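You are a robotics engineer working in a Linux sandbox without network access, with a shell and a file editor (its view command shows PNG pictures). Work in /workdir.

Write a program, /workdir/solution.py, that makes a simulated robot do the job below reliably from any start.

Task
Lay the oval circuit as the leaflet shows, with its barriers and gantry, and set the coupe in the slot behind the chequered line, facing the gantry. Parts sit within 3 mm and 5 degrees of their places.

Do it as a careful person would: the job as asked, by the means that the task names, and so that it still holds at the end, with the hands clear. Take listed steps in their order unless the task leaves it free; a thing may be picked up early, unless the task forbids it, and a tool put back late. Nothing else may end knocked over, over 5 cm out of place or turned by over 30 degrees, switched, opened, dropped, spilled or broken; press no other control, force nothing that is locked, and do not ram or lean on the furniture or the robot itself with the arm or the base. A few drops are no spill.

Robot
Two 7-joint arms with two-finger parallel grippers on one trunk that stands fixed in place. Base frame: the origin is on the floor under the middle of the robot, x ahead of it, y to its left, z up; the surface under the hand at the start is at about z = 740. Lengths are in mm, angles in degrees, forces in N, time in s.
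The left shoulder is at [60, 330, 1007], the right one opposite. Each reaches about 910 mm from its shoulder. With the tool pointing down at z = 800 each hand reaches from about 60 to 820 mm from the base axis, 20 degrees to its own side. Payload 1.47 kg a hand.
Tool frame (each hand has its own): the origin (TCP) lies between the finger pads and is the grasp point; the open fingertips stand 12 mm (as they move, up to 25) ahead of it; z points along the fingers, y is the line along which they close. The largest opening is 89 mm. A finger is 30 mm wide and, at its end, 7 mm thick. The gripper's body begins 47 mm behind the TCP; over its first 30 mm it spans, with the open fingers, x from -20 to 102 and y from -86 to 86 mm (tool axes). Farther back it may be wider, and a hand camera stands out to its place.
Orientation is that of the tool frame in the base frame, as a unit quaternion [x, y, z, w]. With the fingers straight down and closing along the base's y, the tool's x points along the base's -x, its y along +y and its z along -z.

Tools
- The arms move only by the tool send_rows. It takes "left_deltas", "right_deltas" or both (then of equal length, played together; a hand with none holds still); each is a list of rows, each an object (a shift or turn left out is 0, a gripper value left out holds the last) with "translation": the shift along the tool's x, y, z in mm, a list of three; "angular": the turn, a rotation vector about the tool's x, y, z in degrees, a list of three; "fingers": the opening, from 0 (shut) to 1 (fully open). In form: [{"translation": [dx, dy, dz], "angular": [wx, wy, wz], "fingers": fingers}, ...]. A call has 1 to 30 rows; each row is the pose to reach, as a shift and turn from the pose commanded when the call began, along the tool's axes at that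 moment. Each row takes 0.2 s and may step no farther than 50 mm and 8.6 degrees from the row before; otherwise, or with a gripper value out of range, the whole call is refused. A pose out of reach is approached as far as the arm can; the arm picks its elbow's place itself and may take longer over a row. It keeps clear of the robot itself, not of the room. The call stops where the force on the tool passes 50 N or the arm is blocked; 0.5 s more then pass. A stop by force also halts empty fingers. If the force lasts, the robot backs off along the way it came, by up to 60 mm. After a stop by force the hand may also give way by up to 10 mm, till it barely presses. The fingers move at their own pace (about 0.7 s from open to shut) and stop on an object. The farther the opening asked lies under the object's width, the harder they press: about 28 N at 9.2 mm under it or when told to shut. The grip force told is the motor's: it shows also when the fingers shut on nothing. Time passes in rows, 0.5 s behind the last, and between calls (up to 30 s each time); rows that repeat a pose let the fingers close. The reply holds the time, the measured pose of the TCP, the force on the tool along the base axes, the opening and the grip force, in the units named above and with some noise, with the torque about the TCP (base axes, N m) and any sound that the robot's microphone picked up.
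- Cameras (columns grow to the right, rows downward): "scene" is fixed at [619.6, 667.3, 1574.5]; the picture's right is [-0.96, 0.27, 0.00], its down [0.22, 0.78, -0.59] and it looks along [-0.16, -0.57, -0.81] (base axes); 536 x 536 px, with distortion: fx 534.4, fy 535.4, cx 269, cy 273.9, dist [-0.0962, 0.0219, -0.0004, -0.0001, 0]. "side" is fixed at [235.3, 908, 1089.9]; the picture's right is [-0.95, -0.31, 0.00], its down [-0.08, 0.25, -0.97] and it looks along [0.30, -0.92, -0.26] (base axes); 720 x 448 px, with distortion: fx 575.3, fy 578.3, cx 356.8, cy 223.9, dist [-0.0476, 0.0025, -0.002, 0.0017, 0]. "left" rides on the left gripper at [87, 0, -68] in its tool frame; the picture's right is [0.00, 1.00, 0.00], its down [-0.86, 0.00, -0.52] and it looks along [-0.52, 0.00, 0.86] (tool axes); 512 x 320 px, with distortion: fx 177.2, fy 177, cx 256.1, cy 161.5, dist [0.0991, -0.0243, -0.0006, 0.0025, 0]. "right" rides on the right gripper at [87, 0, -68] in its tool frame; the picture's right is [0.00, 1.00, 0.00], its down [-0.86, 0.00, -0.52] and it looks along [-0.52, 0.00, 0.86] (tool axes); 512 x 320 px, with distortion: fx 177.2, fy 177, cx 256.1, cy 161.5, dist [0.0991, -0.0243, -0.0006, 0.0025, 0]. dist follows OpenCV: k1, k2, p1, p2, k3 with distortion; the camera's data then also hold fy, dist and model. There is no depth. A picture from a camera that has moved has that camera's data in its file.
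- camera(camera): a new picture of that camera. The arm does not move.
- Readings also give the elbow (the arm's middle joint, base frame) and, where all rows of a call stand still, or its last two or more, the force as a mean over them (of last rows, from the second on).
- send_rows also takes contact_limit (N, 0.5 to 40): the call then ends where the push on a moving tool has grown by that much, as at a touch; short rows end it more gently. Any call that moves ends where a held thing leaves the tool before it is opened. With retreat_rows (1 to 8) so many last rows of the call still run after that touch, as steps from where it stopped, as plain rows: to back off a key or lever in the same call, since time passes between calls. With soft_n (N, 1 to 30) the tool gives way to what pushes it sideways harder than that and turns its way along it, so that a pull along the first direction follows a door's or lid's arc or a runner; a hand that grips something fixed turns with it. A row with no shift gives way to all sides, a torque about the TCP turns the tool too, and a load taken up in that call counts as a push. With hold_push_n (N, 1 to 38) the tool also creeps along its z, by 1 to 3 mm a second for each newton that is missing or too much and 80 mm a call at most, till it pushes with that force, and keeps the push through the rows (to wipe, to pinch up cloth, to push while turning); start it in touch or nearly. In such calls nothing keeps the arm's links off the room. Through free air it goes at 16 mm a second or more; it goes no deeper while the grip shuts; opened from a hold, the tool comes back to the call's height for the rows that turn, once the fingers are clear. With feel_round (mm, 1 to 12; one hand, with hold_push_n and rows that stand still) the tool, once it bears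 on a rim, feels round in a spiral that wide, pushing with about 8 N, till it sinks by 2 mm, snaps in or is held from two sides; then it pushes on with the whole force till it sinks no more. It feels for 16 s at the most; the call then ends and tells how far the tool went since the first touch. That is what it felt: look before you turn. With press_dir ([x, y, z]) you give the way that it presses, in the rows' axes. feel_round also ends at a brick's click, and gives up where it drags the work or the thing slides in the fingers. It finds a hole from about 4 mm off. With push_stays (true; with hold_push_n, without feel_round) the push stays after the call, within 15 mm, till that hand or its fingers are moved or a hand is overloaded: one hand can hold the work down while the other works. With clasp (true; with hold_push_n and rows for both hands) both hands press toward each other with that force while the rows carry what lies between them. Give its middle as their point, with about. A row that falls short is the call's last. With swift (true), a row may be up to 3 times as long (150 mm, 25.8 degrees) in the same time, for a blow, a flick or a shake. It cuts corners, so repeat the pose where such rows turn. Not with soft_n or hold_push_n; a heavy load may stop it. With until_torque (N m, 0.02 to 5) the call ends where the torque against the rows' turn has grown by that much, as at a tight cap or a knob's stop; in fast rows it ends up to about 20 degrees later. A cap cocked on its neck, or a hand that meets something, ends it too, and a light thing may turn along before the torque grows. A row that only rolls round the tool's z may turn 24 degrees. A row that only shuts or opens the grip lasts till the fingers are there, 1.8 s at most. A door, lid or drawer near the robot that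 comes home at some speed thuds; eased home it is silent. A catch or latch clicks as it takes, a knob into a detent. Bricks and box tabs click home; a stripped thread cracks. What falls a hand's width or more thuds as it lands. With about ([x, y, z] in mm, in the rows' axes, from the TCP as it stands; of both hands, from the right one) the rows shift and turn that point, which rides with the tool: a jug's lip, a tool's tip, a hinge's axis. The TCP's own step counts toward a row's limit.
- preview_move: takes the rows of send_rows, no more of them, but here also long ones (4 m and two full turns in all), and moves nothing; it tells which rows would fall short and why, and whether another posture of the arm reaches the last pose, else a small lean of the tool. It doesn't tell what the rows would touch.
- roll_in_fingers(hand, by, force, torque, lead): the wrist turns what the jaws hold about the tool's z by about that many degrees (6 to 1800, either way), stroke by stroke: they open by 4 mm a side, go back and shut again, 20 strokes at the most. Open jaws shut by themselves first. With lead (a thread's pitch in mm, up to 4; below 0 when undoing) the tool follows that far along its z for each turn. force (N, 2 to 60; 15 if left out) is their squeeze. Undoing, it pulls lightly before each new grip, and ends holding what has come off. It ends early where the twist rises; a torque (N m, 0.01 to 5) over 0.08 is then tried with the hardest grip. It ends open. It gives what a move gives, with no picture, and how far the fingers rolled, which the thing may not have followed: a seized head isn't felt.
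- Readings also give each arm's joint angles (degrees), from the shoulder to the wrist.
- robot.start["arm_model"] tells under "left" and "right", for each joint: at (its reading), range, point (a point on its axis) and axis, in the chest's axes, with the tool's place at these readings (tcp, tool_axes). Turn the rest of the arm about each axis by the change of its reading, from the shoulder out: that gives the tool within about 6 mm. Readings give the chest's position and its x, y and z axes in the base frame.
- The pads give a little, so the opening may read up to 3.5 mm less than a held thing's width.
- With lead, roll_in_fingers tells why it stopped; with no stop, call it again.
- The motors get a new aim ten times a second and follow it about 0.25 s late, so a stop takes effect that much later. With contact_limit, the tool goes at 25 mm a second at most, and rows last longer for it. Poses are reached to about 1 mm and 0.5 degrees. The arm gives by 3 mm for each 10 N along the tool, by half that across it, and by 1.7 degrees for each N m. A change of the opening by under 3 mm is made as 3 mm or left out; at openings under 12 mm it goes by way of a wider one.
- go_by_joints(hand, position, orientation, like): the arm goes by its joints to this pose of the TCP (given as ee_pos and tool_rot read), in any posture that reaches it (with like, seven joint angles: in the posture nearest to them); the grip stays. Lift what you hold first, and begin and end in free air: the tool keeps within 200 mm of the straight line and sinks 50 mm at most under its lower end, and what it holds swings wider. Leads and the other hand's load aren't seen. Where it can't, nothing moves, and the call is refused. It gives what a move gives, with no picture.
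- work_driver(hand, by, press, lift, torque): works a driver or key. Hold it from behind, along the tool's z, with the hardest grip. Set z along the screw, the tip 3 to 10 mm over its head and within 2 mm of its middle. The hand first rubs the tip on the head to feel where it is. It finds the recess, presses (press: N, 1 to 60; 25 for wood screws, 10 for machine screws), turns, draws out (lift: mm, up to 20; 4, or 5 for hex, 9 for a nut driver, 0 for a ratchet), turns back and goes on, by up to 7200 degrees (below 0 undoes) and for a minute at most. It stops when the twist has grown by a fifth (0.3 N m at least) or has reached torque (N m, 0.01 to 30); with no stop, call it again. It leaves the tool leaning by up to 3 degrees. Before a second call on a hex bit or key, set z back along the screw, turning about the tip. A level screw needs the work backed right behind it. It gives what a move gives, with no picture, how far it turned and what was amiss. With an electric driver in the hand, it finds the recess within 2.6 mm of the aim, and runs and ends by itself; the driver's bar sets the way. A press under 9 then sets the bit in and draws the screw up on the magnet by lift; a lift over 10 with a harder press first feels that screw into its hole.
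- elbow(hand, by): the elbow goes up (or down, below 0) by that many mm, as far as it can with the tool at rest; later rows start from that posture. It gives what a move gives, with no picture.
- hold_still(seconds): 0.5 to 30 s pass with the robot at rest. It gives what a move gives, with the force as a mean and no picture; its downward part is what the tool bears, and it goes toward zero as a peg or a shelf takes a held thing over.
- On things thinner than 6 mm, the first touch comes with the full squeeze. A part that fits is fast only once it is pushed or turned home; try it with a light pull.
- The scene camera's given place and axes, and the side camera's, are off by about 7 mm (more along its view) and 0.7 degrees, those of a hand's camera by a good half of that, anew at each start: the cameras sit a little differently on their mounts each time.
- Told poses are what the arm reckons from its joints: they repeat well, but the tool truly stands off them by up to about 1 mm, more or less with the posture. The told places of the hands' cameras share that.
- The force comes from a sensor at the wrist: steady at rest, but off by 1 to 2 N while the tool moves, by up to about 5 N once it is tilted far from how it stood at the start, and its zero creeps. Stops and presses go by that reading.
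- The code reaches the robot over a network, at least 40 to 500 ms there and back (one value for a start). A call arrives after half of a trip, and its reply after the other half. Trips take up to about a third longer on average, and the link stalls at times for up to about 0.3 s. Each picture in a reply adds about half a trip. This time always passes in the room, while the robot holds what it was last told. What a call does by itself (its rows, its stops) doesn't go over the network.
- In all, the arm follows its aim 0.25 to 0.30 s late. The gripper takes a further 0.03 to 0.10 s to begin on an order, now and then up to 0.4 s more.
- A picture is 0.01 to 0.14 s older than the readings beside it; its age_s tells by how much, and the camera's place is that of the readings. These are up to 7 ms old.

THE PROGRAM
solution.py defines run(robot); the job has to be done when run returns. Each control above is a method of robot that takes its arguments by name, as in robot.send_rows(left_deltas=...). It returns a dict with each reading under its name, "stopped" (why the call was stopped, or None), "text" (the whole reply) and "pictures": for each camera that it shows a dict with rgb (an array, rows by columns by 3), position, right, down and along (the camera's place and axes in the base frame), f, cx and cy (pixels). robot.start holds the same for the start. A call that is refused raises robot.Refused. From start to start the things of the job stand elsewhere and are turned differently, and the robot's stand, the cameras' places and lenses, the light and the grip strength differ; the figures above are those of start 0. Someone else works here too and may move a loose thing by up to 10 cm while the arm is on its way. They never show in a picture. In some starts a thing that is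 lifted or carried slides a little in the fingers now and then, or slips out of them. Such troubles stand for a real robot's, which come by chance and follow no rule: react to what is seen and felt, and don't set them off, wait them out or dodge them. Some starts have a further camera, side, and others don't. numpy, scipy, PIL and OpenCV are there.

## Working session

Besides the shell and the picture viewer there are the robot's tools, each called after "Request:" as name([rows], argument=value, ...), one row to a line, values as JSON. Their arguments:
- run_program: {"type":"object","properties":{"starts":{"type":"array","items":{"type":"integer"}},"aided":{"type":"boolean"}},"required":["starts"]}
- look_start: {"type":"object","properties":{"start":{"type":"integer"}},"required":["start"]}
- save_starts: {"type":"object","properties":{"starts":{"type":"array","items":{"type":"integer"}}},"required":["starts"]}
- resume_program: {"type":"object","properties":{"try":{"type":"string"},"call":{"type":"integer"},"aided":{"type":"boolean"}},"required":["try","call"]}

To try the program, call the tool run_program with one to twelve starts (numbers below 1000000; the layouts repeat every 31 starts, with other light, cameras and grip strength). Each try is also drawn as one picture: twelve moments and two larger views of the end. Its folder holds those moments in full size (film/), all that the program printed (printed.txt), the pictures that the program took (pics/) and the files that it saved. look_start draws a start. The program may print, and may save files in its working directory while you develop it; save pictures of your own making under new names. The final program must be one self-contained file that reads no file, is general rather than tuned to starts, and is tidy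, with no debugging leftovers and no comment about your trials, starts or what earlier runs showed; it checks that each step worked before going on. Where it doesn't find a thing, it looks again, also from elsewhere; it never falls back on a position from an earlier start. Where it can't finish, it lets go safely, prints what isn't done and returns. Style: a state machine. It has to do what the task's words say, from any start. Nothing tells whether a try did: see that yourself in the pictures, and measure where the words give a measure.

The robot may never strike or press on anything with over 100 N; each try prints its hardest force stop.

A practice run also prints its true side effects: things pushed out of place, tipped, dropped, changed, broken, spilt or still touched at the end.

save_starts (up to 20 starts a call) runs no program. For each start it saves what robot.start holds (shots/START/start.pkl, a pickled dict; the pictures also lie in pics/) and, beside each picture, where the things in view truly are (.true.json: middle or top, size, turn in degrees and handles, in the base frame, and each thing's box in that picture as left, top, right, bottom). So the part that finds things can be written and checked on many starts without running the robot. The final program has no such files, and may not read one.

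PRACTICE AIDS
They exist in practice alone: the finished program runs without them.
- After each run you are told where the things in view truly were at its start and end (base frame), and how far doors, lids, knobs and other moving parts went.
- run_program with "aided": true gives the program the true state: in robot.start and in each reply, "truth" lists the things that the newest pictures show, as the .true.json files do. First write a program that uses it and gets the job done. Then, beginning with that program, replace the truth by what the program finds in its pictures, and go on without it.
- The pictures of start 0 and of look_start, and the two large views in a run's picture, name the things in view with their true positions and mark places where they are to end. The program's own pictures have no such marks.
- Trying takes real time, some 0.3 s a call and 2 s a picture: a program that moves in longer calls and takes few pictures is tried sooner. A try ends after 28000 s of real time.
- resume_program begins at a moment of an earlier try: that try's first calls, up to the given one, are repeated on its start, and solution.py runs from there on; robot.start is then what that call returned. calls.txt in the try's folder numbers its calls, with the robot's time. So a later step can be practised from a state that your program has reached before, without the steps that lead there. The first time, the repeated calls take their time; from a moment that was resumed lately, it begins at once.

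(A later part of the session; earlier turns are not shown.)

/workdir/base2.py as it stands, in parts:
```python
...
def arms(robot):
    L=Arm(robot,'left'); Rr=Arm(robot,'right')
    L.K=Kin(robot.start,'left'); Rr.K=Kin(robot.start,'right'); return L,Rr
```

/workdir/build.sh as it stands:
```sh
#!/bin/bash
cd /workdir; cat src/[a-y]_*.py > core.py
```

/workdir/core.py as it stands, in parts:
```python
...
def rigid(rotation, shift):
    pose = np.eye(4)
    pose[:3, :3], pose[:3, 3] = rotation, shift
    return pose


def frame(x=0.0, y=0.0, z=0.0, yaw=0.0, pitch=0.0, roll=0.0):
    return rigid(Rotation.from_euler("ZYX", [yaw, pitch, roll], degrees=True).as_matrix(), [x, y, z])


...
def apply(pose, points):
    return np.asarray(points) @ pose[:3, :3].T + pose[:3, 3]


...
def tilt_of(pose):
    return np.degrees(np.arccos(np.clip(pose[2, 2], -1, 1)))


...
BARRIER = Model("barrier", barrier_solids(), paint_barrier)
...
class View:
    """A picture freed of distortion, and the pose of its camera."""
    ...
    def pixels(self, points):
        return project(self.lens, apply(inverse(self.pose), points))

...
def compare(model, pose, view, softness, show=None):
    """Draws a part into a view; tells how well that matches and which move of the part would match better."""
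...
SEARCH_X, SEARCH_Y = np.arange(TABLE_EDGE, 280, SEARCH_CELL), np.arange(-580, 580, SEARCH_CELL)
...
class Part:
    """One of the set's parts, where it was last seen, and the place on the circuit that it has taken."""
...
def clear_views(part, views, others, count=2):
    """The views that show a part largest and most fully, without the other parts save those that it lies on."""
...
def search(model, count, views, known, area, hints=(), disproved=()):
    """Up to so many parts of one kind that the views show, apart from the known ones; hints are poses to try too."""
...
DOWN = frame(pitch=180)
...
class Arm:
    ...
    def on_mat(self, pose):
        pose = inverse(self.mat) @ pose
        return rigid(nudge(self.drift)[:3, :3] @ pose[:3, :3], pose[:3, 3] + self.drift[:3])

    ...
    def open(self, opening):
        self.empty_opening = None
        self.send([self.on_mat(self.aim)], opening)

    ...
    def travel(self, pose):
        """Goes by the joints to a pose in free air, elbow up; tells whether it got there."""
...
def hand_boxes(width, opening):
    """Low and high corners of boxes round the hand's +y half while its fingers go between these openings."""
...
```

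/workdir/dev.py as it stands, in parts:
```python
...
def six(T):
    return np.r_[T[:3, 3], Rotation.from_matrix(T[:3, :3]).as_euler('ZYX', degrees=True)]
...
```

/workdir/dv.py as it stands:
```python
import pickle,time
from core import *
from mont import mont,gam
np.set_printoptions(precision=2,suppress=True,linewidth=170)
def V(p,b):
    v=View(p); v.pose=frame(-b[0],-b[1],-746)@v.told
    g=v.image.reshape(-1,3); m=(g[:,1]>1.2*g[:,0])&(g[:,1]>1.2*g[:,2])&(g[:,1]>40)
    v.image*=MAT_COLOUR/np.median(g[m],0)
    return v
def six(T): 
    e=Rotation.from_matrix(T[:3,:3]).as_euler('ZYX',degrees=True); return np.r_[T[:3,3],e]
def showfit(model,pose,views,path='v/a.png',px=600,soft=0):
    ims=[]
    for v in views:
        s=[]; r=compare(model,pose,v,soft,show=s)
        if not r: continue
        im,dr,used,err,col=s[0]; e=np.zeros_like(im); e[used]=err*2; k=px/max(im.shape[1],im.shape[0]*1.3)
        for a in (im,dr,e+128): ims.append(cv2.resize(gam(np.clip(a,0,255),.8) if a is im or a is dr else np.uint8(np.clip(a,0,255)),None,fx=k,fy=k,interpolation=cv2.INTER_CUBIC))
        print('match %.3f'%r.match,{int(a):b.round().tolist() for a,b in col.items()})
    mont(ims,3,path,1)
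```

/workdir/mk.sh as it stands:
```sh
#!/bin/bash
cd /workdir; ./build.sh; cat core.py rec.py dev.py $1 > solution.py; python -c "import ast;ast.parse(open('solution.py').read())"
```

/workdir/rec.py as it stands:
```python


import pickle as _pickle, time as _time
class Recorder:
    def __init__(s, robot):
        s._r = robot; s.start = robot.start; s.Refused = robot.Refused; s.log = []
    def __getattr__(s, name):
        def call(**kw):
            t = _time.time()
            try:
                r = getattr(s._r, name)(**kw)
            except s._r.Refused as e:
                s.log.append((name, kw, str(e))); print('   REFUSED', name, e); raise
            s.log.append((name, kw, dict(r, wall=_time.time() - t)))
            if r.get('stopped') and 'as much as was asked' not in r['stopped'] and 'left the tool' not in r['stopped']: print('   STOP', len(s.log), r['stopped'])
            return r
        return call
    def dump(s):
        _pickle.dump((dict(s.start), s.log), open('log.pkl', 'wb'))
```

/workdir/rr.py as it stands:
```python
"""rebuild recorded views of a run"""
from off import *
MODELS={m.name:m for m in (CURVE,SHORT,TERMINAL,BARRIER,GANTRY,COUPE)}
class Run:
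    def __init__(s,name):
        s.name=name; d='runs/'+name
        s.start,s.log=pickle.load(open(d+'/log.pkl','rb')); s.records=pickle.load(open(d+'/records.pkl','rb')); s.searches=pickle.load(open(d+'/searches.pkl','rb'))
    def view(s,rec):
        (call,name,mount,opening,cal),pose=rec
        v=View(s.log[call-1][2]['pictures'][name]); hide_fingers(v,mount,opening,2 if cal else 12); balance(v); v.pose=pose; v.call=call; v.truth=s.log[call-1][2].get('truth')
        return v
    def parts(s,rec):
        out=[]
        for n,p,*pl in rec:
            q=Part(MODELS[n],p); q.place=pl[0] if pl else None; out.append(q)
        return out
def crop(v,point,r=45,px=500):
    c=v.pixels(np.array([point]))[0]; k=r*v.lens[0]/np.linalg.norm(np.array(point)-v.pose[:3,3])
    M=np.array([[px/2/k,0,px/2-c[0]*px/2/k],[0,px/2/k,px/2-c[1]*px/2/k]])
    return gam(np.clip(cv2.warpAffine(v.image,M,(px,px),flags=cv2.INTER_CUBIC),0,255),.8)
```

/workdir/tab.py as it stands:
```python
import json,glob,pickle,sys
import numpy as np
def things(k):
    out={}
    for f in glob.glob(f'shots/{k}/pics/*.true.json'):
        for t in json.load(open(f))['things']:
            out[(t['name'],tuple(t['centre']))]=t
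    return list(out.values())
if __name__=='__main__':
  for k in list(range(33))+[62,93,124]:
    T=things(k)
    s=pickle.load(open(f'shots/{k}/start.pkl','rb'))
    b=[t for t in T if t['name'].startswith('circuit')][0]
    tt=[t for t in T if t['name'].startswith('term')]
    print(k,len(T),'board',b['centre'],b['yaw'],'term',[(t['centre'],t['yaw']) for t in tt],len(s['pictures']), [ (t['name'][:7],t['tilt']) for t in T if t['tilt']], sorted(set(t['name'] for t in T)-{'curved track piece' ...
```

```bash
cd /workdir && for d in runs/013_* runs/014_*; do grep -A8 -B2 ' recover' $d/trace.txt | grep -E 'path|LOSE|search' | sed 's/-0\.00/0/g; s/0\.00/0/g' | tr '\n' ' ' | sed 's/  */ /g; s/ path/\n path/g' | cut -c1-220; echo " <- $d"; done; cat p1.py | head -60; cat off.py
```

```text
 path 37 23.06 LOSE short straight [49.6 -224.6 23.5 -0.17 0.12 -0.16] search short straight 1 2 1s [51.1 -222.7 0 4.50 0 0]
 path 38 28.00 LOSE curve [-66.2 -185.3 23.7 24.1 -0.02 0.14] search curve 1 2 1s [-79.1 -193.7 0.01 44.7 -0.01 0.01]
 path 46 36.00 LOSE barrier [77.9 158.3 30.1 66.3 -0.05 -0.23] search barrier 1 2 1s [84.0 160.7 6.28 40.5 7.67 -0.86] 
 <- runs/013_start2
 <- runs/013_start7

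 path 14 28.00 LOSE curve [-117.9 -283.9 23.3 -82.2 -0.05 0.08] search curve 1 2 1s [-126.7 -311.1 0.03 -89.3 -0.02 0] 
 <- runs/014_start0

 path 32 36.00 LOSE barrier [7.37 -185.1 28.1 -33.6 -0.28 0.10] search barrier 1 2 1s [15.1 -190.0 7.72 -61.8 9.06 -0.58] 
 <- runs/014_start1
 <- runs/014_start10

 path 10 23.02 LOSE short straight [74.8 -224.3 23.6 89.9 -0.18 0.01]
 path 16 36.53 LOSE barrier [100.7 -285.4 35.9 79.1 0.05 -0.19] search barrier 1 2 0s [135.8 -316.5 0.01 87.4 0 0]
 path 14 39.03 LOSE barrier [101.7 -183.4 39.2 -83.6 0.13 0.40] search barrier 1 2 0s [132.9 -189.3 0.01 -90.3 0 0] 
 <- runs/014_start11

 path 37 28.00 LOSE curve [-37.1 123.9 23.2 -104.1 -0.11 -0.15] search curve 1 2 1s [-50.6 122.9 0.01 -85.5 0 0]
 path 30 36.00 LOSE barrier [78.1 160.4 31.0 178.1 -0.14 -0.18] search barrier 1 2 1s [83.6 167.1 6.11 -162.8 -7.29 -3.64] 
 <- runs/014_start12

 path 17 30.66 LOSE short straight [-69.2 228.4 29.1 -127.5 0.23 -0.19] search short straight 1 2 1s [-67.1 259.0 0 50.1 0 0] 
 <- runs/014_start13

 path 30 30.57 LOSE curve [-70.1 125.5 27.7 -135.2 0.08 -0.01] search curve 1 2 3s [-66.1 120.6 5.23 -135.4 4.00 2.95] 
 <- runs/014_start3

 path 14 28.00 LOSE curve [-101.8 231.9 23.5 -109.7 0.07 0.02] search curve 1 2 1s [-115.9 289.7 0.03 -97.3 0 0]
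 path 12 28.00 LOSE curve [-103.9 244.1 22.4 -107.8 0.15 0.15] search curve 1 2 1s [-116.6 290.2 0.03 -97.1 -0.01 0]
 path 23 78.67 LOSE coupe [31.7 -201.3 38.5 -89.9 0.09 -0.23] search coupe 1 2 2s [42.1 -259.2 1.34 -91.0 -3.12 -0.79]
 path 12 75.53 LOSE coupe [52.3 7.26 74.8 -90.8 0.32 2.25] search coupe 1 2 27s search coupe 1 10 19s search coupe 1 22 11s 
 <- runs/014_start4

 path 46 36.00 LOSE barrier [71.0 -145.3 35.8 45.6 -0.01 0.06] search barrier 1 2 6s [76.2 -151.8 0.88 43.7 -0.36 89.2] 
 <- runs/014_start5

 path 55 30.57 LOSE short straight [-97.7 -133.2 31.4 83.3 0.10 -0.07] search short straight 1 2 2s [-97.8 -152.5 7.81 104.6 -5.56 -9.34] 
 <- runs/014_start6
 <- runs/014_start8
 <- runs/014_start9
from off import *
import core
def setup(k):
    R=type('R',(),{})(); R.start=pickle.load(open(f'shots/{k}/start.pkl','rb'))
    arms=[Arm(R,n) for n in('left','right')]
    TT=things(k); T,b=truth_parts(TT)
    for a in arms: a.mat=frame(b[0],b[1],746)
    parts=[Part(m,P) for m,P,t in T]
    for p in parts:
        if p.model is COUPE: p.pose[2,3]+=3
    if not any(p.model is TERMINAL for p in parts): parts.append(Part(TERMINAL,frame(75,0,0,-90)))
    term=[p for p in parts if p.model is TERMINAL][0]; term.place=Place('t',TERMINAL,term.pose)
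    mid={15:0,17:20}.get(k)
    return arms,parts,circuit_places(term.pose),((-310,310) if mid is None else (mid-232,mid+232))
def word(plan):
    lean=tilt_of(plan.grip.tool@DOWN)
    return '%s%s%s%s'%(plan.arm.name[0].upper(),plan.part.model.name[:2],'' if plan.place else '>',('%d'%round(lean)) if lean>1 else '')+('t' if plan.opening-plan.grip.width<10 else '')+('/' if plan.grip.entry is not plan.grip.tool else '')+('o' if plan.grip.effort-(lean/12)**2>0.1 else '')
def sim(k):
    arms,parts,places,leaf=setup(k); P=Planner(arms,parts,leaf,lambda p:0); out=[]; t=time.time()
    for i,pl in enumerate(places):
        if not any(p.model is pl.model and p.place is None for p in parts): out.append('MISSING'); continue
        for tries in range(6):
            plan=P.next_carry(pl,[apply(q.pose,q.model.cloud) for q in places[i:]])
            if plan is None: out.append('FAIL:'+pl.name); break
            out.append(word(plan))
            plan.part.pose=plan.target; plan.part.place=plan.place
            if plan.place: break
        else: out.append('LOOP')
    print(k,np.int32(arms[0].mat[:2,3]),' '.join(out),round(time.time()-t,1),flush=True)
if __name__=='__main__':
    for k in (range(31) if len(sys.argv)<2 else map(int,sys.argv[1].split(','))): sim(k)
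import pickle,sys,glob,time
from dv import *
from tab import things
KIND={'curved track piece':(CURVE,frame(-1.2,-9.5)),'short track piece':(SHORT,frame()),'crash barrier':(BARRIER,frame(0,-7.7)),'start gantry':(GANTRY,frame()),'racing coupe':(COUPE,frame()),'terminal track':(TERMINAL,frame(0,-16.8))}
def truth_parts(T,board=None):
    b=board or [t for t in T if t['name']=='circuit work board'][0]['centre']
    out=[]
    for t in T:
        if t['name'] in KIND:
            m,o=KIND[t['name']]
            out.append((m,frame(t['centre'][0]-b[0],t['centre'][1]-b[1],t['foot_top_z'][0]-746 if not t['tilt'] else 0,t['yaw'])@o,t['tilt']))
    return out,b
class Replay:
    class Refused(Exception): pass
    def __init__(s,f):
        s.start,s.log=pickle.load(open(f,'rb'))
def replay_survey(f):
    R=Replay(f)
    arms=[Arm(R,n) for n in('left','right')]
    mat=find_mat([View(p) for p in R.start['pictures'].values()], NOMINAL_MAT, 240, range(-12, 13, 3))
    for a in arms:a.mat=mat
    views=[]
    for name,kw,r in R.log:
        if not isinstance(r,dict): continue
        if name=='camera':
            a=arms[kw['camera']=='right']; R.camera=lambda camera:r
            v=a.picture()
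            if not views:
                shift=find_mat([v],np.eye(4),45,[0]); v.pose=inverse(shift)@v.pose
            v.doubt=locate_camera(v,(8.0,1.5),(14,8,4,2,1.5,1.5))
            views.append(v); calibrate(arms,views)
            for a in arms: a.calibrated=False
        else:
            for a in arms:
                if a.name+'_ee_pos' in r: a.note(r)
    return arms,views
if __name__=='__main__':
  out={}
  for f in sorted(glob.glob('runs/008_start*/log.pkl')):
    k=int(f.split('start')[1].split('/')[0]); t=time.time()
    arms,views=replay_survey(f)
    res=np.array([step_between(arms[0].mat @ v.pose, v.told @ inverse(v.arm.told_mount) @ v.arm.mount) for v in views])
    print(k,'doubt',np.array([v.doubt for v in views]),'mat',arms[0].mat[:2,3]-truth_parts(things(k))[1][:2],round(yaw_of(arms[0].mat),2),'res',abs(res).max(0),round(time.time()-t,1))
    for v in views: v.arm=v.arm.name
    out[k]=views
  pickle.dump(out,open('survey.pkl','wb'))
```

View /workdir/start0/pics/000_side.png

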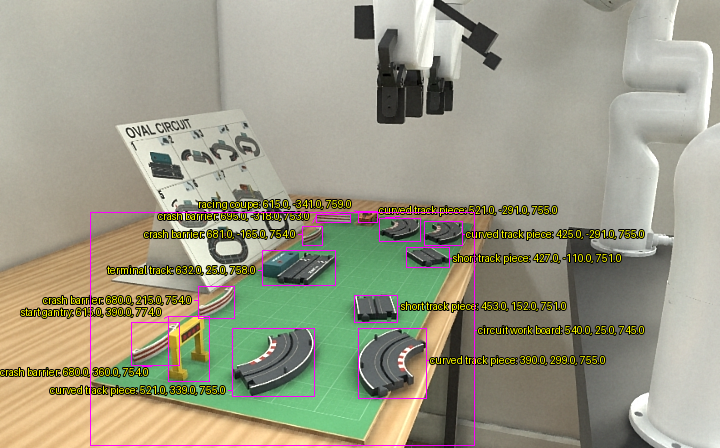

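```bash
cd /workdir && cat dv.py mont.py | head -80; cat > q1.py <<'EOF'
from rr import *
from mont import *
R=Run('014_start4'); s=[s for s in R.searches if s['model']=='coupe' and not s['found']]
ims=[]
for v in [R.view(x) for x in s[0]['views']]:
    t=[t for t in v.truth if 'coupe' in t['name']]; print(t[0]['centre'],t[0]['yaw'],t[0]['tilt'],t[0].get('size'))
    b=[t for t in v.truth if 'board' in t['name']][0]['centre']
    ims.append(crop(v,np.array(t[0]['centre'])-[b[0],b[1],746],55,400))
R=Run('014_start5'); s=[s for s in R.searches if s['model']=='barrier' and s['found'] and tilt_of(s['found'][0])>50]
for v in [R.view(x) for x in s[0]['views']]:
    ims.append(crop(v,apply(s[0]['found'][0],BARRIER.middle),60,400))
cv2.imwrite('v/q1.png',np.uint8(np.vstack([np.hstack(ims[:2]),np.hstack(ims[2:4])]))[...,::-1])
EOF
python q1.py
```

```text
import pickle,time
from core import *
from mont import mont,gam
np.set_printoptions(precision=2,suppress=True,linewidth=170)
def V(p,b):
    v=View(p); v.pose=frame(-b[0],-b[1],-746)@v.told
    g=v.image.reshape(-1,3); m=(g[:,1]>1.2*g[:,0])&(g[:,1]>1.2*g[:,2])&(g[:,1]>40)
    v.image*=MAT_COLOUR/np.median(g[m],0)
    return v
def six(T): 
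    e=Rotation.from_matrix(T[:3,:3]).as_euler('ZYX',degrees=True); return np.r_[T[:3,3],e]
def showfit(model,pose,views,path='v/a.png',px=600,soft=0):
    ims=[]
    for v in views:
        s=[]; r=compare(model,pose,v,soft,show=s)
        if not r: continue
        im,dr,used,err,col=s[0]; e=np.zeros_like(im); e[used]=err*2; k=px/max(im.shape[1],im.shape[0]*1.3)
        for a in (im,dr,e+128): ims.append(cv2.resize(gam(np.clip(a,0,255),.8) if a is im or a is dr else np.uint8(np.clip(a,0,255)),None,fx=k,fy=k,interpolation=cv2.INTER_CUBIC))
        print('match %.3f'%r.match,{int(a):b.round().tolist() for a,b in col.items()})
    mont(ims,3,path,1)
from geo import *
import sys
def mont(ims,n,path='v/a.png',scale=2):
    ims=[Image.fromarray(np.ascontiguousarray(i)) for i in ims]
    ims=[i.resize((int(i.width*scale),int(i.height*scale)),Image.LANCZOS) for i in ims]
    w=max(i.width for i in ims); h=max(i.height for i in ims)
    W=Image.new('RGB',(w*n,h*((len(ims)+n-1)//n)))
    for k,i in enumerate(ims): W.paste(i,((k%n)*w,(k//n)*h))
    W.save(path)
def gam(im,g=0.6): return (255*(im/255.)**g).astype(np.uint8)
[615.0, 70.0, 755.0] -114.0 166 [71.0, 33.0, 22.0]
[615.0, 70.0, 755.0] -114.0 166 [71.0, 33.0, 22.0]
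```

View /workdir/v/q1.png

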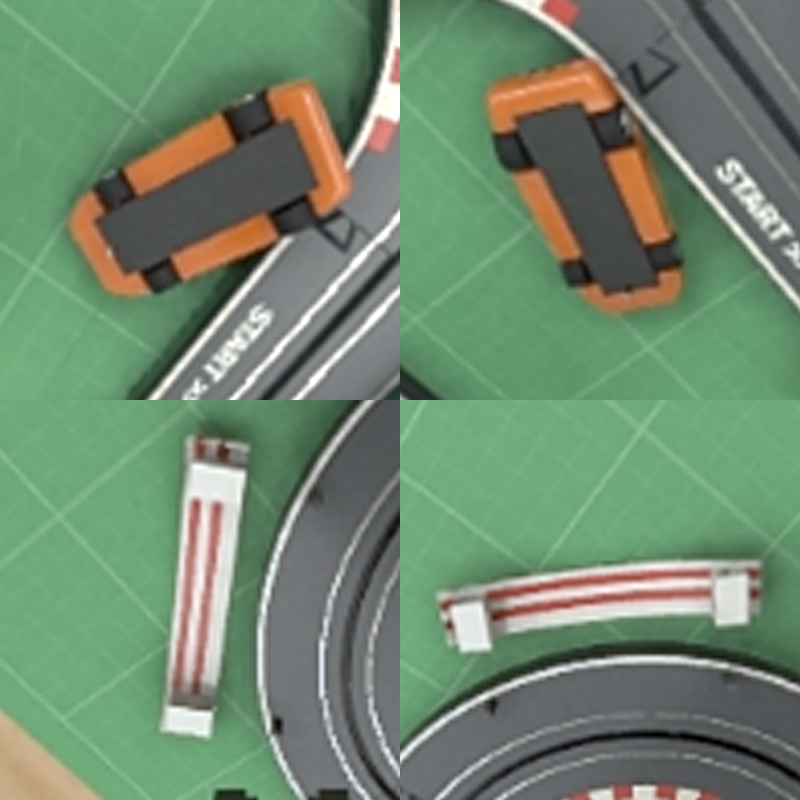

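```bash
cd /workdir && cat > q2.py <<'EOF'
from rr import *
import core
core.DEBUG=True; core.six=six
R=Run('014_start13'); s=[s for s in R.searches if s['model']=='barrier'][0]
views=[R.view(x) for x in s['views']]; known=R.parts(s['known'])
area=np.unpackbits(s['area'])[:len(SEARCH_X)*len(SEARCH_Y)].reshape(len(SEARCH_X),-1)>0
f=search(BARRIER,4,views,known,area)
ims=[]
for p in f:
    for v in clear_views(p,views,known):
        sh=[]; r=compare(p.model,p.pose,v,0,show=sh); print(six(p.pose).round(), round(r.match,2),{int(a):b.round().tolist() for a,b in sh[0][4].items()})
p=Part(BARRIER,frame(133,335))
for v in clear_views(p,views,known): ims.append(crop(v,p.middle,70,350))
p=[p for p in f if p.toppled]
for v in clear_views(p[0],views,known) if p else []: ims.append(crop(v,p[0].middle,70,350))
cv2.imwrite('v/q1.png',np.uint8(np.hstack(ims))[...,::-1])
EOF
python q2.py 2>&1 | cut -c1-170; grep -n -B12 -A3 SETBACK runs/014_start10/trace.txt | grep -E '==|SETB|examine' | cut -c1-170
```

```text
     barrier [135. 190.   0. -90.   0.   0.] [133.14 190.41   0.   -89.92  -0.     0.  ] 0.92 1923 0.0 True
     barrier [ 135. -334.    0.  -90.    0.    0.] [ 132.99 -334.75    0.    -90.04   -0.      0.  ] 0.89 1446 0.0 True
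     barrier [ 127.  -154.     0.    82.5    0.     0. ] [ 125.06 -157.69    0.     79.52   -0.      0.  ] 0.89 1625 0.0 True
     barrier [135. 336.   0. -90.   0.   0.] [133.35 335.34   0.   -89.91  -0.     0.  ] 0.64 1481 0.0 True
     barrier [-169. -226.    0.   75.    0.    0.] [-168.33 -225.07    0.     78.02   -0.      0.  ] 0.45 559 0.19 True
     barrier [155. 266.   0.  90.   0.   0.] [164.42 267.23   1.26  98.33  -6.37   1.38] 0.54 785 0.0 True
     barrier [157. 336.   0.  90.   0.   0.] [156.07 335.36   0.    90.1    0.     0.  ] 0.31 980 0.0 True
     barrier [ 121.  -342.     0.   142.5    0.     0. ] [ 126.55 -339.03    1.69  146.46    0.43  -14.62] 0.21 1094 0.19 True
     barrier [ 111.  300.    0. -165.    0.    0.] [ 114.53  301.14   -0.81 -168.43   -7.24  -21.82] -0.04 1122 0.0 False
     barrier [121.  184.    0.  142.5   0.    0. ] [132.9  185.39  -6.94 141.83   1.57 -13.9 ] 0.19 921 0.09 False
     barrier [181.  168.    0.   37.5   0.    0. ] [192.6  172.16  -5.71  52.55  -9.9    3.64] 0.28 2239 0.0 False
     barrier [ 177.   242.     0.  -172.5    0.     0. ] [ 184.44  242.55   13.99 -173.31    2.62    6.24] 0.31 420 0.08 True
     barrier [ 105.  -378.     0.  -157.5    0.     0. ] [  98.21 -382.03   -7.2  -157.6     7.52   -0.88] 0.15 891 0.18 False
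     barrier [ 129.  -408.     0.    52.5    0.     0. ] [ 135.79 -405.49    4.29   50.06    3.12   -8.25] 0.28 1941 0.07 True
     barrier [145. 190.  16.  90.   0. -90.] [ 152.58  206.88   13.11   71.59   18.38 -151.36] 0.55 2301 0.06 False
     barrier [ 129. -336.   16.  -90.    0.  -90.] [ 141.37 -325.4     1.27  -92.48   -7.88  -40.39] 0.51 1551 0.08 False
     barrier [ 145. -336.   16.   90.    0.  -90.] [ 154.15 -323.13   10.67   83.12   10.39 -141.18] 0.53 1465 0.06 False
     barrier [131. 336.  16. -90.   0. -90.] [ 114.12  327.54   34.8  -101.38    8.22  -95.69] 0.34 2140 0.0 False
     barrier [147. 336.  16.  90.   0. -90.] [131.31 323.8   31.58  76.92  -6.96 -77.83] 0.36 1931 0.0 False
     barrier [ 117.   352.    16.  -127.5    0.   -90. ] [ 102.02  350.02   44.45 -128.04   -3.94  -97.94] 0.2 2417 0.0 False
     barrier [-181. -434.   16.   90.    0.  -90.] [-126.76 -446.52   65.99   86.35   -9.39  -75.15] 0.65 2676 0.0 False
     barrier [115. 308.  16. -30.   0. -90.] [145.71 277.84 -35.26 -30.85   0.49 -63.23] -0.16 509 0.0 False
     barrier [-181. -236.   16.   90.    0.  -90.] [-178.47 -261.64   33.97   87.06  -36.46  -91.49] -0.13 1662 0.1 True
     barrier [115. 286.  16.  15.   0. -90.] [116.76 280.87  14.45  13.33   2.98 -65.84] -0.01 1205 0.0 True
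     barrier [-181.   44.   16.   90.    0.  -90.] [-174.72   50.28   13.6    88.73   -7.88  -79.07] 0.79 2275 0.0 True
     barrier [-181.   68.   16.   90.    0.  -90.] [-174.48   70.98   14.69   89.25   -4.67  -77.38] 0.81 2599 0.0 True
[133. 190.   0. -90.  -0.   0.] 0.82 {2: [148.0, 154.0, 134.0], 4: [113.0, 102.0, 86.0], 7: [111.0, 111.0, 97.0]}
[133. 190.   0. -90.  -0.   0.] 0.96 {2: [129.0, 150.0, 126.0], 4: [79.0, 79.0, 61.0], 7: [71.0, 80.0, 70.0]}
[ 133. -335.    0.  -90.   -0.    0.] 0.91 {2: [127.0, 147.0, 120.0], 4: [89.0, 85.0, 64.0], 7: [75.0, 82.0, 66.0]}
[ 133. -335.    0.  -90.   -0.    0.] 0.86 {2: [143.0, 145.0, 123.0], 4: [99.0, 88.0, 70.0], 7: [98.0, 93.0, 79.0]}
[ 125. -158.    0.   80.   -0.    0.] 0.92 {2: [88.0, 89.0, 77.0], 4: [65.0, 55.0, 42.0], 7: [45.0, 55.0, 43.0]}
[ 125. -158.    0.   80.   -0.    0.] 0.82 {2: [118.0, 119.0, 103.0], 4: [92.0, 77.0, 63.0], 7: [77.0, 86.0, 72.0]}
[-174.   71.   15.   89.   -5.  -77.] 0.91 {2: [168.0, 143.0, 108.0], 4: [164.0, 140.0, 102.0], 7: [40.0, 38.0, 36.0]}
[-174.   71.   15.   89.   -5.  -77.] 0.65 {2: [273.0, 226.0, 169.0], 4: [153.0, 129.0, 98.0], 7: [173.0, 148.0, 110.0]}
181-    examine barrier 0.92 1736 [71.5 145.5 10.0 134.6 0.00 0.00] [-0.44 -0.12 0.00 0.00 0.00 0.08]
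184-== 214 approach left barrier at [133.5 335.3 -0.00 -90.1 0.00 0.00] -> near right barrier lean 13 open 21
187-    examine barrier 0.93 1825 [133.3 335.3 -0.00 -90.0 -0.00 -0.00] [-0.02 -0.24 -0.00 -0.00 -0.01 0.11]
189:    SETBACK the fingers did not get hold of it
191-== 222 approach left barrier at [133.3 335.3 -0.00 -90.0 -0.00 -0.00] -> near right barrier lean 13 open 21
193-    examine barrier 0.94 1666 [133.3 335.2 0.00 -90.0 0.00 -0.00] [0.12 -0.01 0.00 0.00 0.01 -0.04]
195:    SETBACK the fingers did not get hold of it
197-== 231 approach right barrier at [133.2 -190.0 -0.00 -90.0 0.00 -0.00] -> near right barrier lean 18 open 21
268-    examine coupe 0.74 4334 [-125.6 -175.3 1.19 135.1 -3.39 0.82] [0.29 0.58 1.19 0.82 -3.39 -0.01]
270-== 317 approach left coupe at [-125.6 -175.3 1.19 135.1 -3.39 0.82] -> coupe lean 8 open 51
272-    examine coupe 0.70 4964 [-125.6 -175.1 1.02 135.1 -3.48 0.30] [0.13 -0.13 -0.17 -0.52 -0.08 -0.00]
274:    SETBACK the fingers did not get hold of it
276-== 327 approach left coupe at [-125.6 -175.1 1.02 135.1 -3.48 0.30] -> coupe lean 8 open 51
```

View /workdir/v/q1.png

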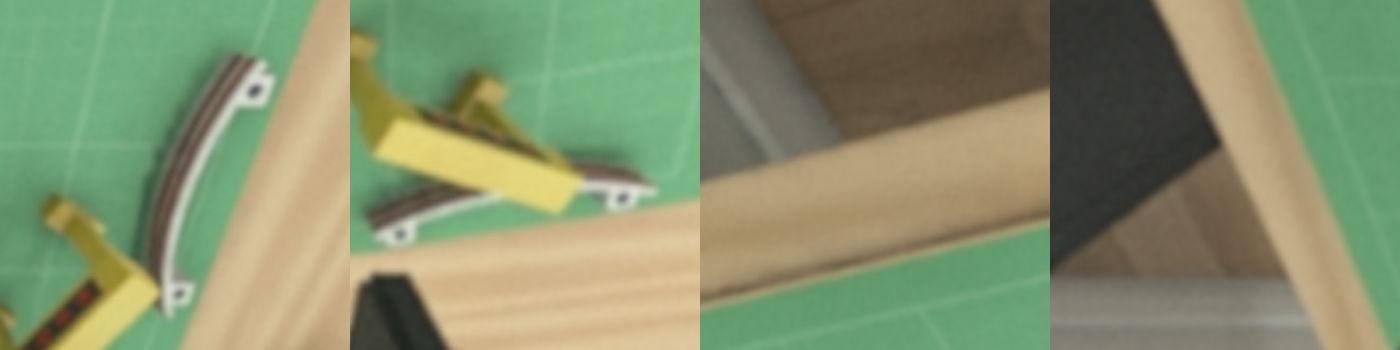

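```bash
cd /workdir && python tt.py 014_start10 214 240 barrier | cut -c1-200; grep -E '^== .*barrier' runs/014_*/trace.txt | grep -v 'lean 0' | sed 's/runs.014_//; s/trace.txt:== //; s/-0\.00/0/g; s/0\.00/0/g' | cut -c1-140 | head -30
```

```text
214 cam [([141, -190, 8], -90, 0), ([66, 140, 18], 135, 0), ([64, -140, 18], 45, 0), ([141, 335, 8], -90, 0)]
215 go l 0 [119.3 336.4 135. ] [-149.   11.    6.] o 16.8 g 0.1 F [-0.8, -1.1, -0.6]  
216 cam =
217 se l 12 [121.6 335.3  60.6] [-90.  -0.  13.] o 20.9 g 0.1 F [-0.5, -0.7, -0.4]  
218 cam =
219 se l 1 [122.6 334.9  53. ] [-90.  -0.  13.] o 20.9 g 0.0 F [-1.4, -0.6, 0.5]  
220 se l 5 [129.6 334.4  33.6] [-90.   0.  13.] o 20.9 g 0.0 F [-0.8, -2.0, 3.8]  
221 se l 1 [129.6 334.5  33.5] [-90.   0.  13.] o 20.9 g 0.0 F [-0.7, -1.7, 4.0]  
222 se l 3 [119.2 335.1  56.6] [-90.  -0.  13.] o 20.9 g 0.1 F [-0.9, -1.5, -0.6]  
223 se l 3 [119.8 335.8 135.9] [-90.  -0.  13.] o 20.9 g 0.0 F [-0.8, -0.7, -0.5]  
224 go l 0 [118.9 334.7 135.1] [149.  11.  -7.] o 20.9 g 0.1 F [-0.7, -1.2, -0.4]  
225 cam =
226 se l 12 [120.6 335.7  61.7] [ 90.   0. -13.] o 20.9 g 0.0 F [-0.6, -0.9, 0.7]  
227 cam =
228 se l 1 [122.4 335.1  53.5] [ 90.   0. -13.] o 20.9 g 0.1 F [-1.1, -0.8, 0.0]  
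229 se l 5 [128.2 335.   33.6] [ 90.  -0. -13.] o 20.9 g 0.0 F [-1.1, -0.7, 5.1]  
230 se l 1 [128.2 334.9  33.6] [ 90.  -0. -13.] o 20.9 g 0.0 F [-1.1, -0.8, 5.1]  
231 se l 3 [118.3 336.   56.1] [ 90.   0. -13.] o 20.9 g 0.0 F [-1.1, -1.3, -0.3]  
232 se l 3 [118.5 336.2 134.6] [ 90.   0. -13.] o 20.9 g 0.1 F [-0.7, -1.3, 0.0]  
233 go l 0 [-259.9  324.9  273.6] [-25.   0.  -0.] o 20.9 g 0.1 F [0.2, -0.5, -0.2]  
234 go r 0 [ 118.5 -199.6  135.4] [151.   5. -17.] o 16.8 g 0.0 F [-0.2, 0.2, -0.1]  
235 cam =
236 se r 12 [ 121.  -197.8   64.7] [ 93. -11. -13.] o 20.9 g 0.1 F [-0.4, 0.4, 0.4]  
237 cam =
238 se r 1 [ 122.9 -196.    55.2] [ 93. -12. -13.] o 20.9 g 0.0 F [-0.2, 0.2, 0.0]  
239 se r 5 [ 127.4 -191.5   32.5] [ 93. -12. -13.] o 20.9 g 0.0 F [-0.2, 0.1, -0.1]  
240 se r 1 [ 127.3 -191.5   32.3] [ 93. -12. -13.] o 3.6 g 25.1 F [-0.3, 0.1, -0.1]  
start0/289 approach right barrier at [156.3 -334.4 0.77 169.6 -4.52 -11.6] -> [-25.0 25.0 -90.0] lean 10 open 21
start1/206 approach right barrier at [15.1 -190.0 7.72 -61.8 9.06 -0.58] -> far right barrier lean 10 open 21
start1/210 approach right barrier at [13.1 -191.8 8.25 -61.2 7.94 -9.36] -> far right barrier lean 10 open 21
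start10/169 approach right barrier at [137.1 -365.9 0 99.7 0 0] -> far right barrier lean 18 open 21
start10/191 approach left barrier at [133.2 190.3 0 -90.1 0 0] -> far left barrier lean 13 open 21
start10/214 approach left barrier at [133.5 335.3 0 -90.1 0 0] -> near right barrier lean 13 open 21
start10/222 approach left barrier at [133.3 335.3 0 -90.0 0 0] -> near right barrier lean 13 open 21
start10/231 approach right barrier at [133.2 -190.0 0 -90.0 0 0] -> near right barrier lean 18 open 21
start10/255 approach left barrier at [133.3 335.2 0 -90.0 0 0] -> near left barrier lean 18 open 21
start12/222 approach left barrier at [83.6 167.1 6.11 -162.8 -7.29 -3.64] -> far left barrier lean 10 open 21
start12/268 approach left barrier at [132.4 -148.1 0 -73.4 0 0] -> near left barrier lean 20 open 21
start13/264 approach right barrier at [125.1 -157.7 0 79.5 0 0] -> far right barrier lean 10 open 21
start13/330 approach left barrier at [133.1 335.4 0 -90.1 0 0] -> near left barrier lean 10 open 21
start8/268 approach right barrier at [155.1 -383.4 1.90 -37.4 4.62 -13.7] -> [-125.0 -175.0 -45.0] lean 20 open 21
start9/18 approach right barrier at [123.8 -148.4 0 134.4 0 0] -> [0 -25.0 -90.0] lean 10 open 21
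```

```bash
cd /workdir && cat > ex5.py <<'EOF'

class DevJob(Job):
    def locate_mat(self):
        arm = self.arms[0]
        cam = self.robot.start['pictures']['side']
        p = np.array(cam['position']) + np.array([0.31, -0.95, 0]) * 380 + [0, 0, -55]
        for yaw in (-72, -162, 108):
            pose = arm.on_mat(frame(*p, yaw=yaw) @ DOWN)
            print(arm.travel(pose))
            for o in ((0, 17, 33, 57, 89) if yaw == -72 else (17,)):
                arm.open(o); self.robot.hold_still(seconds=0.5)
                self.robot.camera(camera='side')
        return None
EOF
./mk.sh ex5.py
```

```text
(no output)
```

Request:
run_program(starts=[0], aided=true)

```text
start 0: the program ran to its end; ended at 28 s after 24 calls; force stops 0; side effects: none; picture: runs/016_start0/film.png
truly, at the start (base frame, mm): curved track piece middle [425.0, -291.0, 755.0], turned -90.0 degrees; crash barrier middle [681.0, -165.0, 754.0], turned -90.0 degrees; curved track piece middle [390.0, 299.0, 755.0], turned 94.0 degrees; crash barrier middle [680.0, 215.0, 754.0], turned -90.0 degrees; curved track piece middle [521.0, -291.0, 755.0], turned -90.0 degrees; crash barrier middle [695.0, -318.0, 753.0], turned 170.0 degrees; curved track piece middle [521.0, 339.0, 755.0], turned -90.0 degrees; crash barrier middle [680.0, 360.0, 754.0], turned -90.0 degrees; short track piece middle [453.0, 152.0, 751.0], turned 112.0 degrees; short track piece middle [427.0, -110.0, 751.0], turned -50.0 degrees; start gantry middle [615.0, 390.0, 774.0], turned 0.0 degrees; racing coupe middle [615.0, -341.0, 759.0], turned -90.0 degrees; circuit work board middle [540.0, 25.0, 745.0], turned -90.0 degrees; terminal track middle [632.0, 25.0, 758.0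], turned -90.0 degrees
truly, at the end (base frame, mm): curved track piece middle [425.0, -291.0, 755.0], turned -90.0 degrees; crash barrier middle [681.0, -165.0, 754.0], turned -90.0 degrees; curved track piece middle [390.0, 299.0, 755.0], turned 94.0 degrees; crash barrier middle [680.0, 215.0, 754.0], turned -90.0 degrees; curved track piece middle [521.0, -291.0, 755.0], turned -90.0 degrees; crash barrier middle [695.0, -318.0, 753.0], turned 170.0 degrees; curved track piece middle [521.0, 339.0, 755.0], turned -90.0 degrees; crash barrier middle [680.0, 360.0, 754.0], turned -90.0 degrees; short track piece middle [453.0, 152.0, 751.0], turned 112.0 degrees; short track piece middle [427.0, -110.0, 751.0], turned -50.0 degrees; start gantry middle [615.0, 390.0, 774.0], turned 0.0 degrees; racing coupe middle [615.0, -341.0, 759.0], turned -90.0 degrees; circuit work board middle [540.0, 25.0, 745.0], turned -90.0 degrees; terminal track middle [632.0, 25.0, 758.0], turned -90.0 degrees
True
True
True
```

```bash
cd /workdir && cat > q3.py <<'EOF'
from rr import *
s,log=pickle.load(open('runs/016_start0/log.pkl','rb'))
C=[r for n,kw,r in log if n=='camera']
def rect(r,plane,off):
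    v=View(r['pictures']['side']); T=rigid(Rotation.from_quat(r['left_tool_rot']).as_matrix(),r['left_ee_pos'])
    k=2.5; a=np.arange(-100,100,1/k)+(20 if plane=='x' else 0); z=np.arange(-150,35,1/k)
    A,Z=np.meshgrid(a,z); P=np.stack([0*A,A,Z] if plane=='y' else [A,0*A,Z],-1)
    px=np.float32(v.pixels(apply(T,P))+off)
    im=gam(np.clip(cv2.remap(v.image,px,None,cv2.INTER_CUBIC),0,255),.6).copy()
    o=r['left_opening']
    for lo,hi in hand_boxes(o,o):
        for sg in ((1,-1) if plane=='y' else (1,)):
            i=1 if plane=='y' else 0
            cv2.rectangle(im,(int((sg*lo[i]-a[0])*k),int((lo[2]-z[0])*k)),(int((sg*hi[i]-a[0])*k),int((hi[2]-z[0])*k)),(255,0,0),1)
    return im
off=np.array([float(x) for x in sys.argv[1:3]])
ims=[rect(C[i],'y',off) for i in (0,2,3,4)]+[rect(C[5],'x',off),rect(C[6],'y',off)]
cv2.imwrite('v/q1.png',np.vstack([np.hstack(ims[:3]),np.hstack(ims[3:])])[...,::-1])
EOF
python q3.py 0 0
```

```text
Traceback (most recent call last):
  File "/workdir/q3.py", line 17, in <module>
    ims=[rect(C[i],'y',off) for i in (0,2,3,4)]+[rect(C[5],'x',off),rect(C[6],'y',off)]
         ~~~~^^^^^^^^^^^^^^
  File "/workdir/q3.py", line 5, in rect
    v=View(r['pictures']['side']); T=rigid(Rotation.from_quat(r['left_tool_rot']).as_matrix(),r['left_ee_pos'])
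                                                              ~^^^^^^^^^^^^^^^^^
KeyError: 'left_tool_rot'
```

View /workdir/v/q1.png

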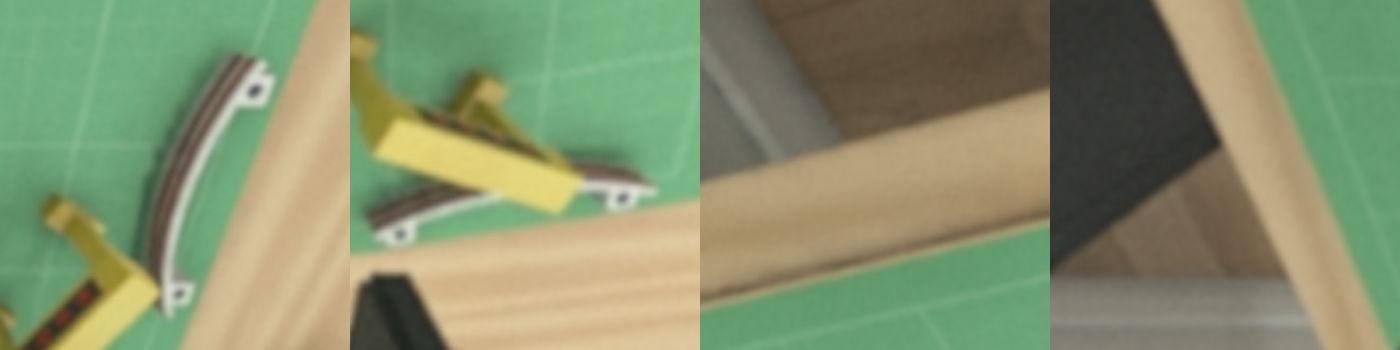

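```bash
cd /workdir && sed -i "s/^C=.*/C=[dict(log[i-1][2],pictures=r['pictures']) for i,(n,kw,r) in enumerate(log) if n=='camera']/" q3.py && python q3.py 0 0
```

```text
(no output)
```

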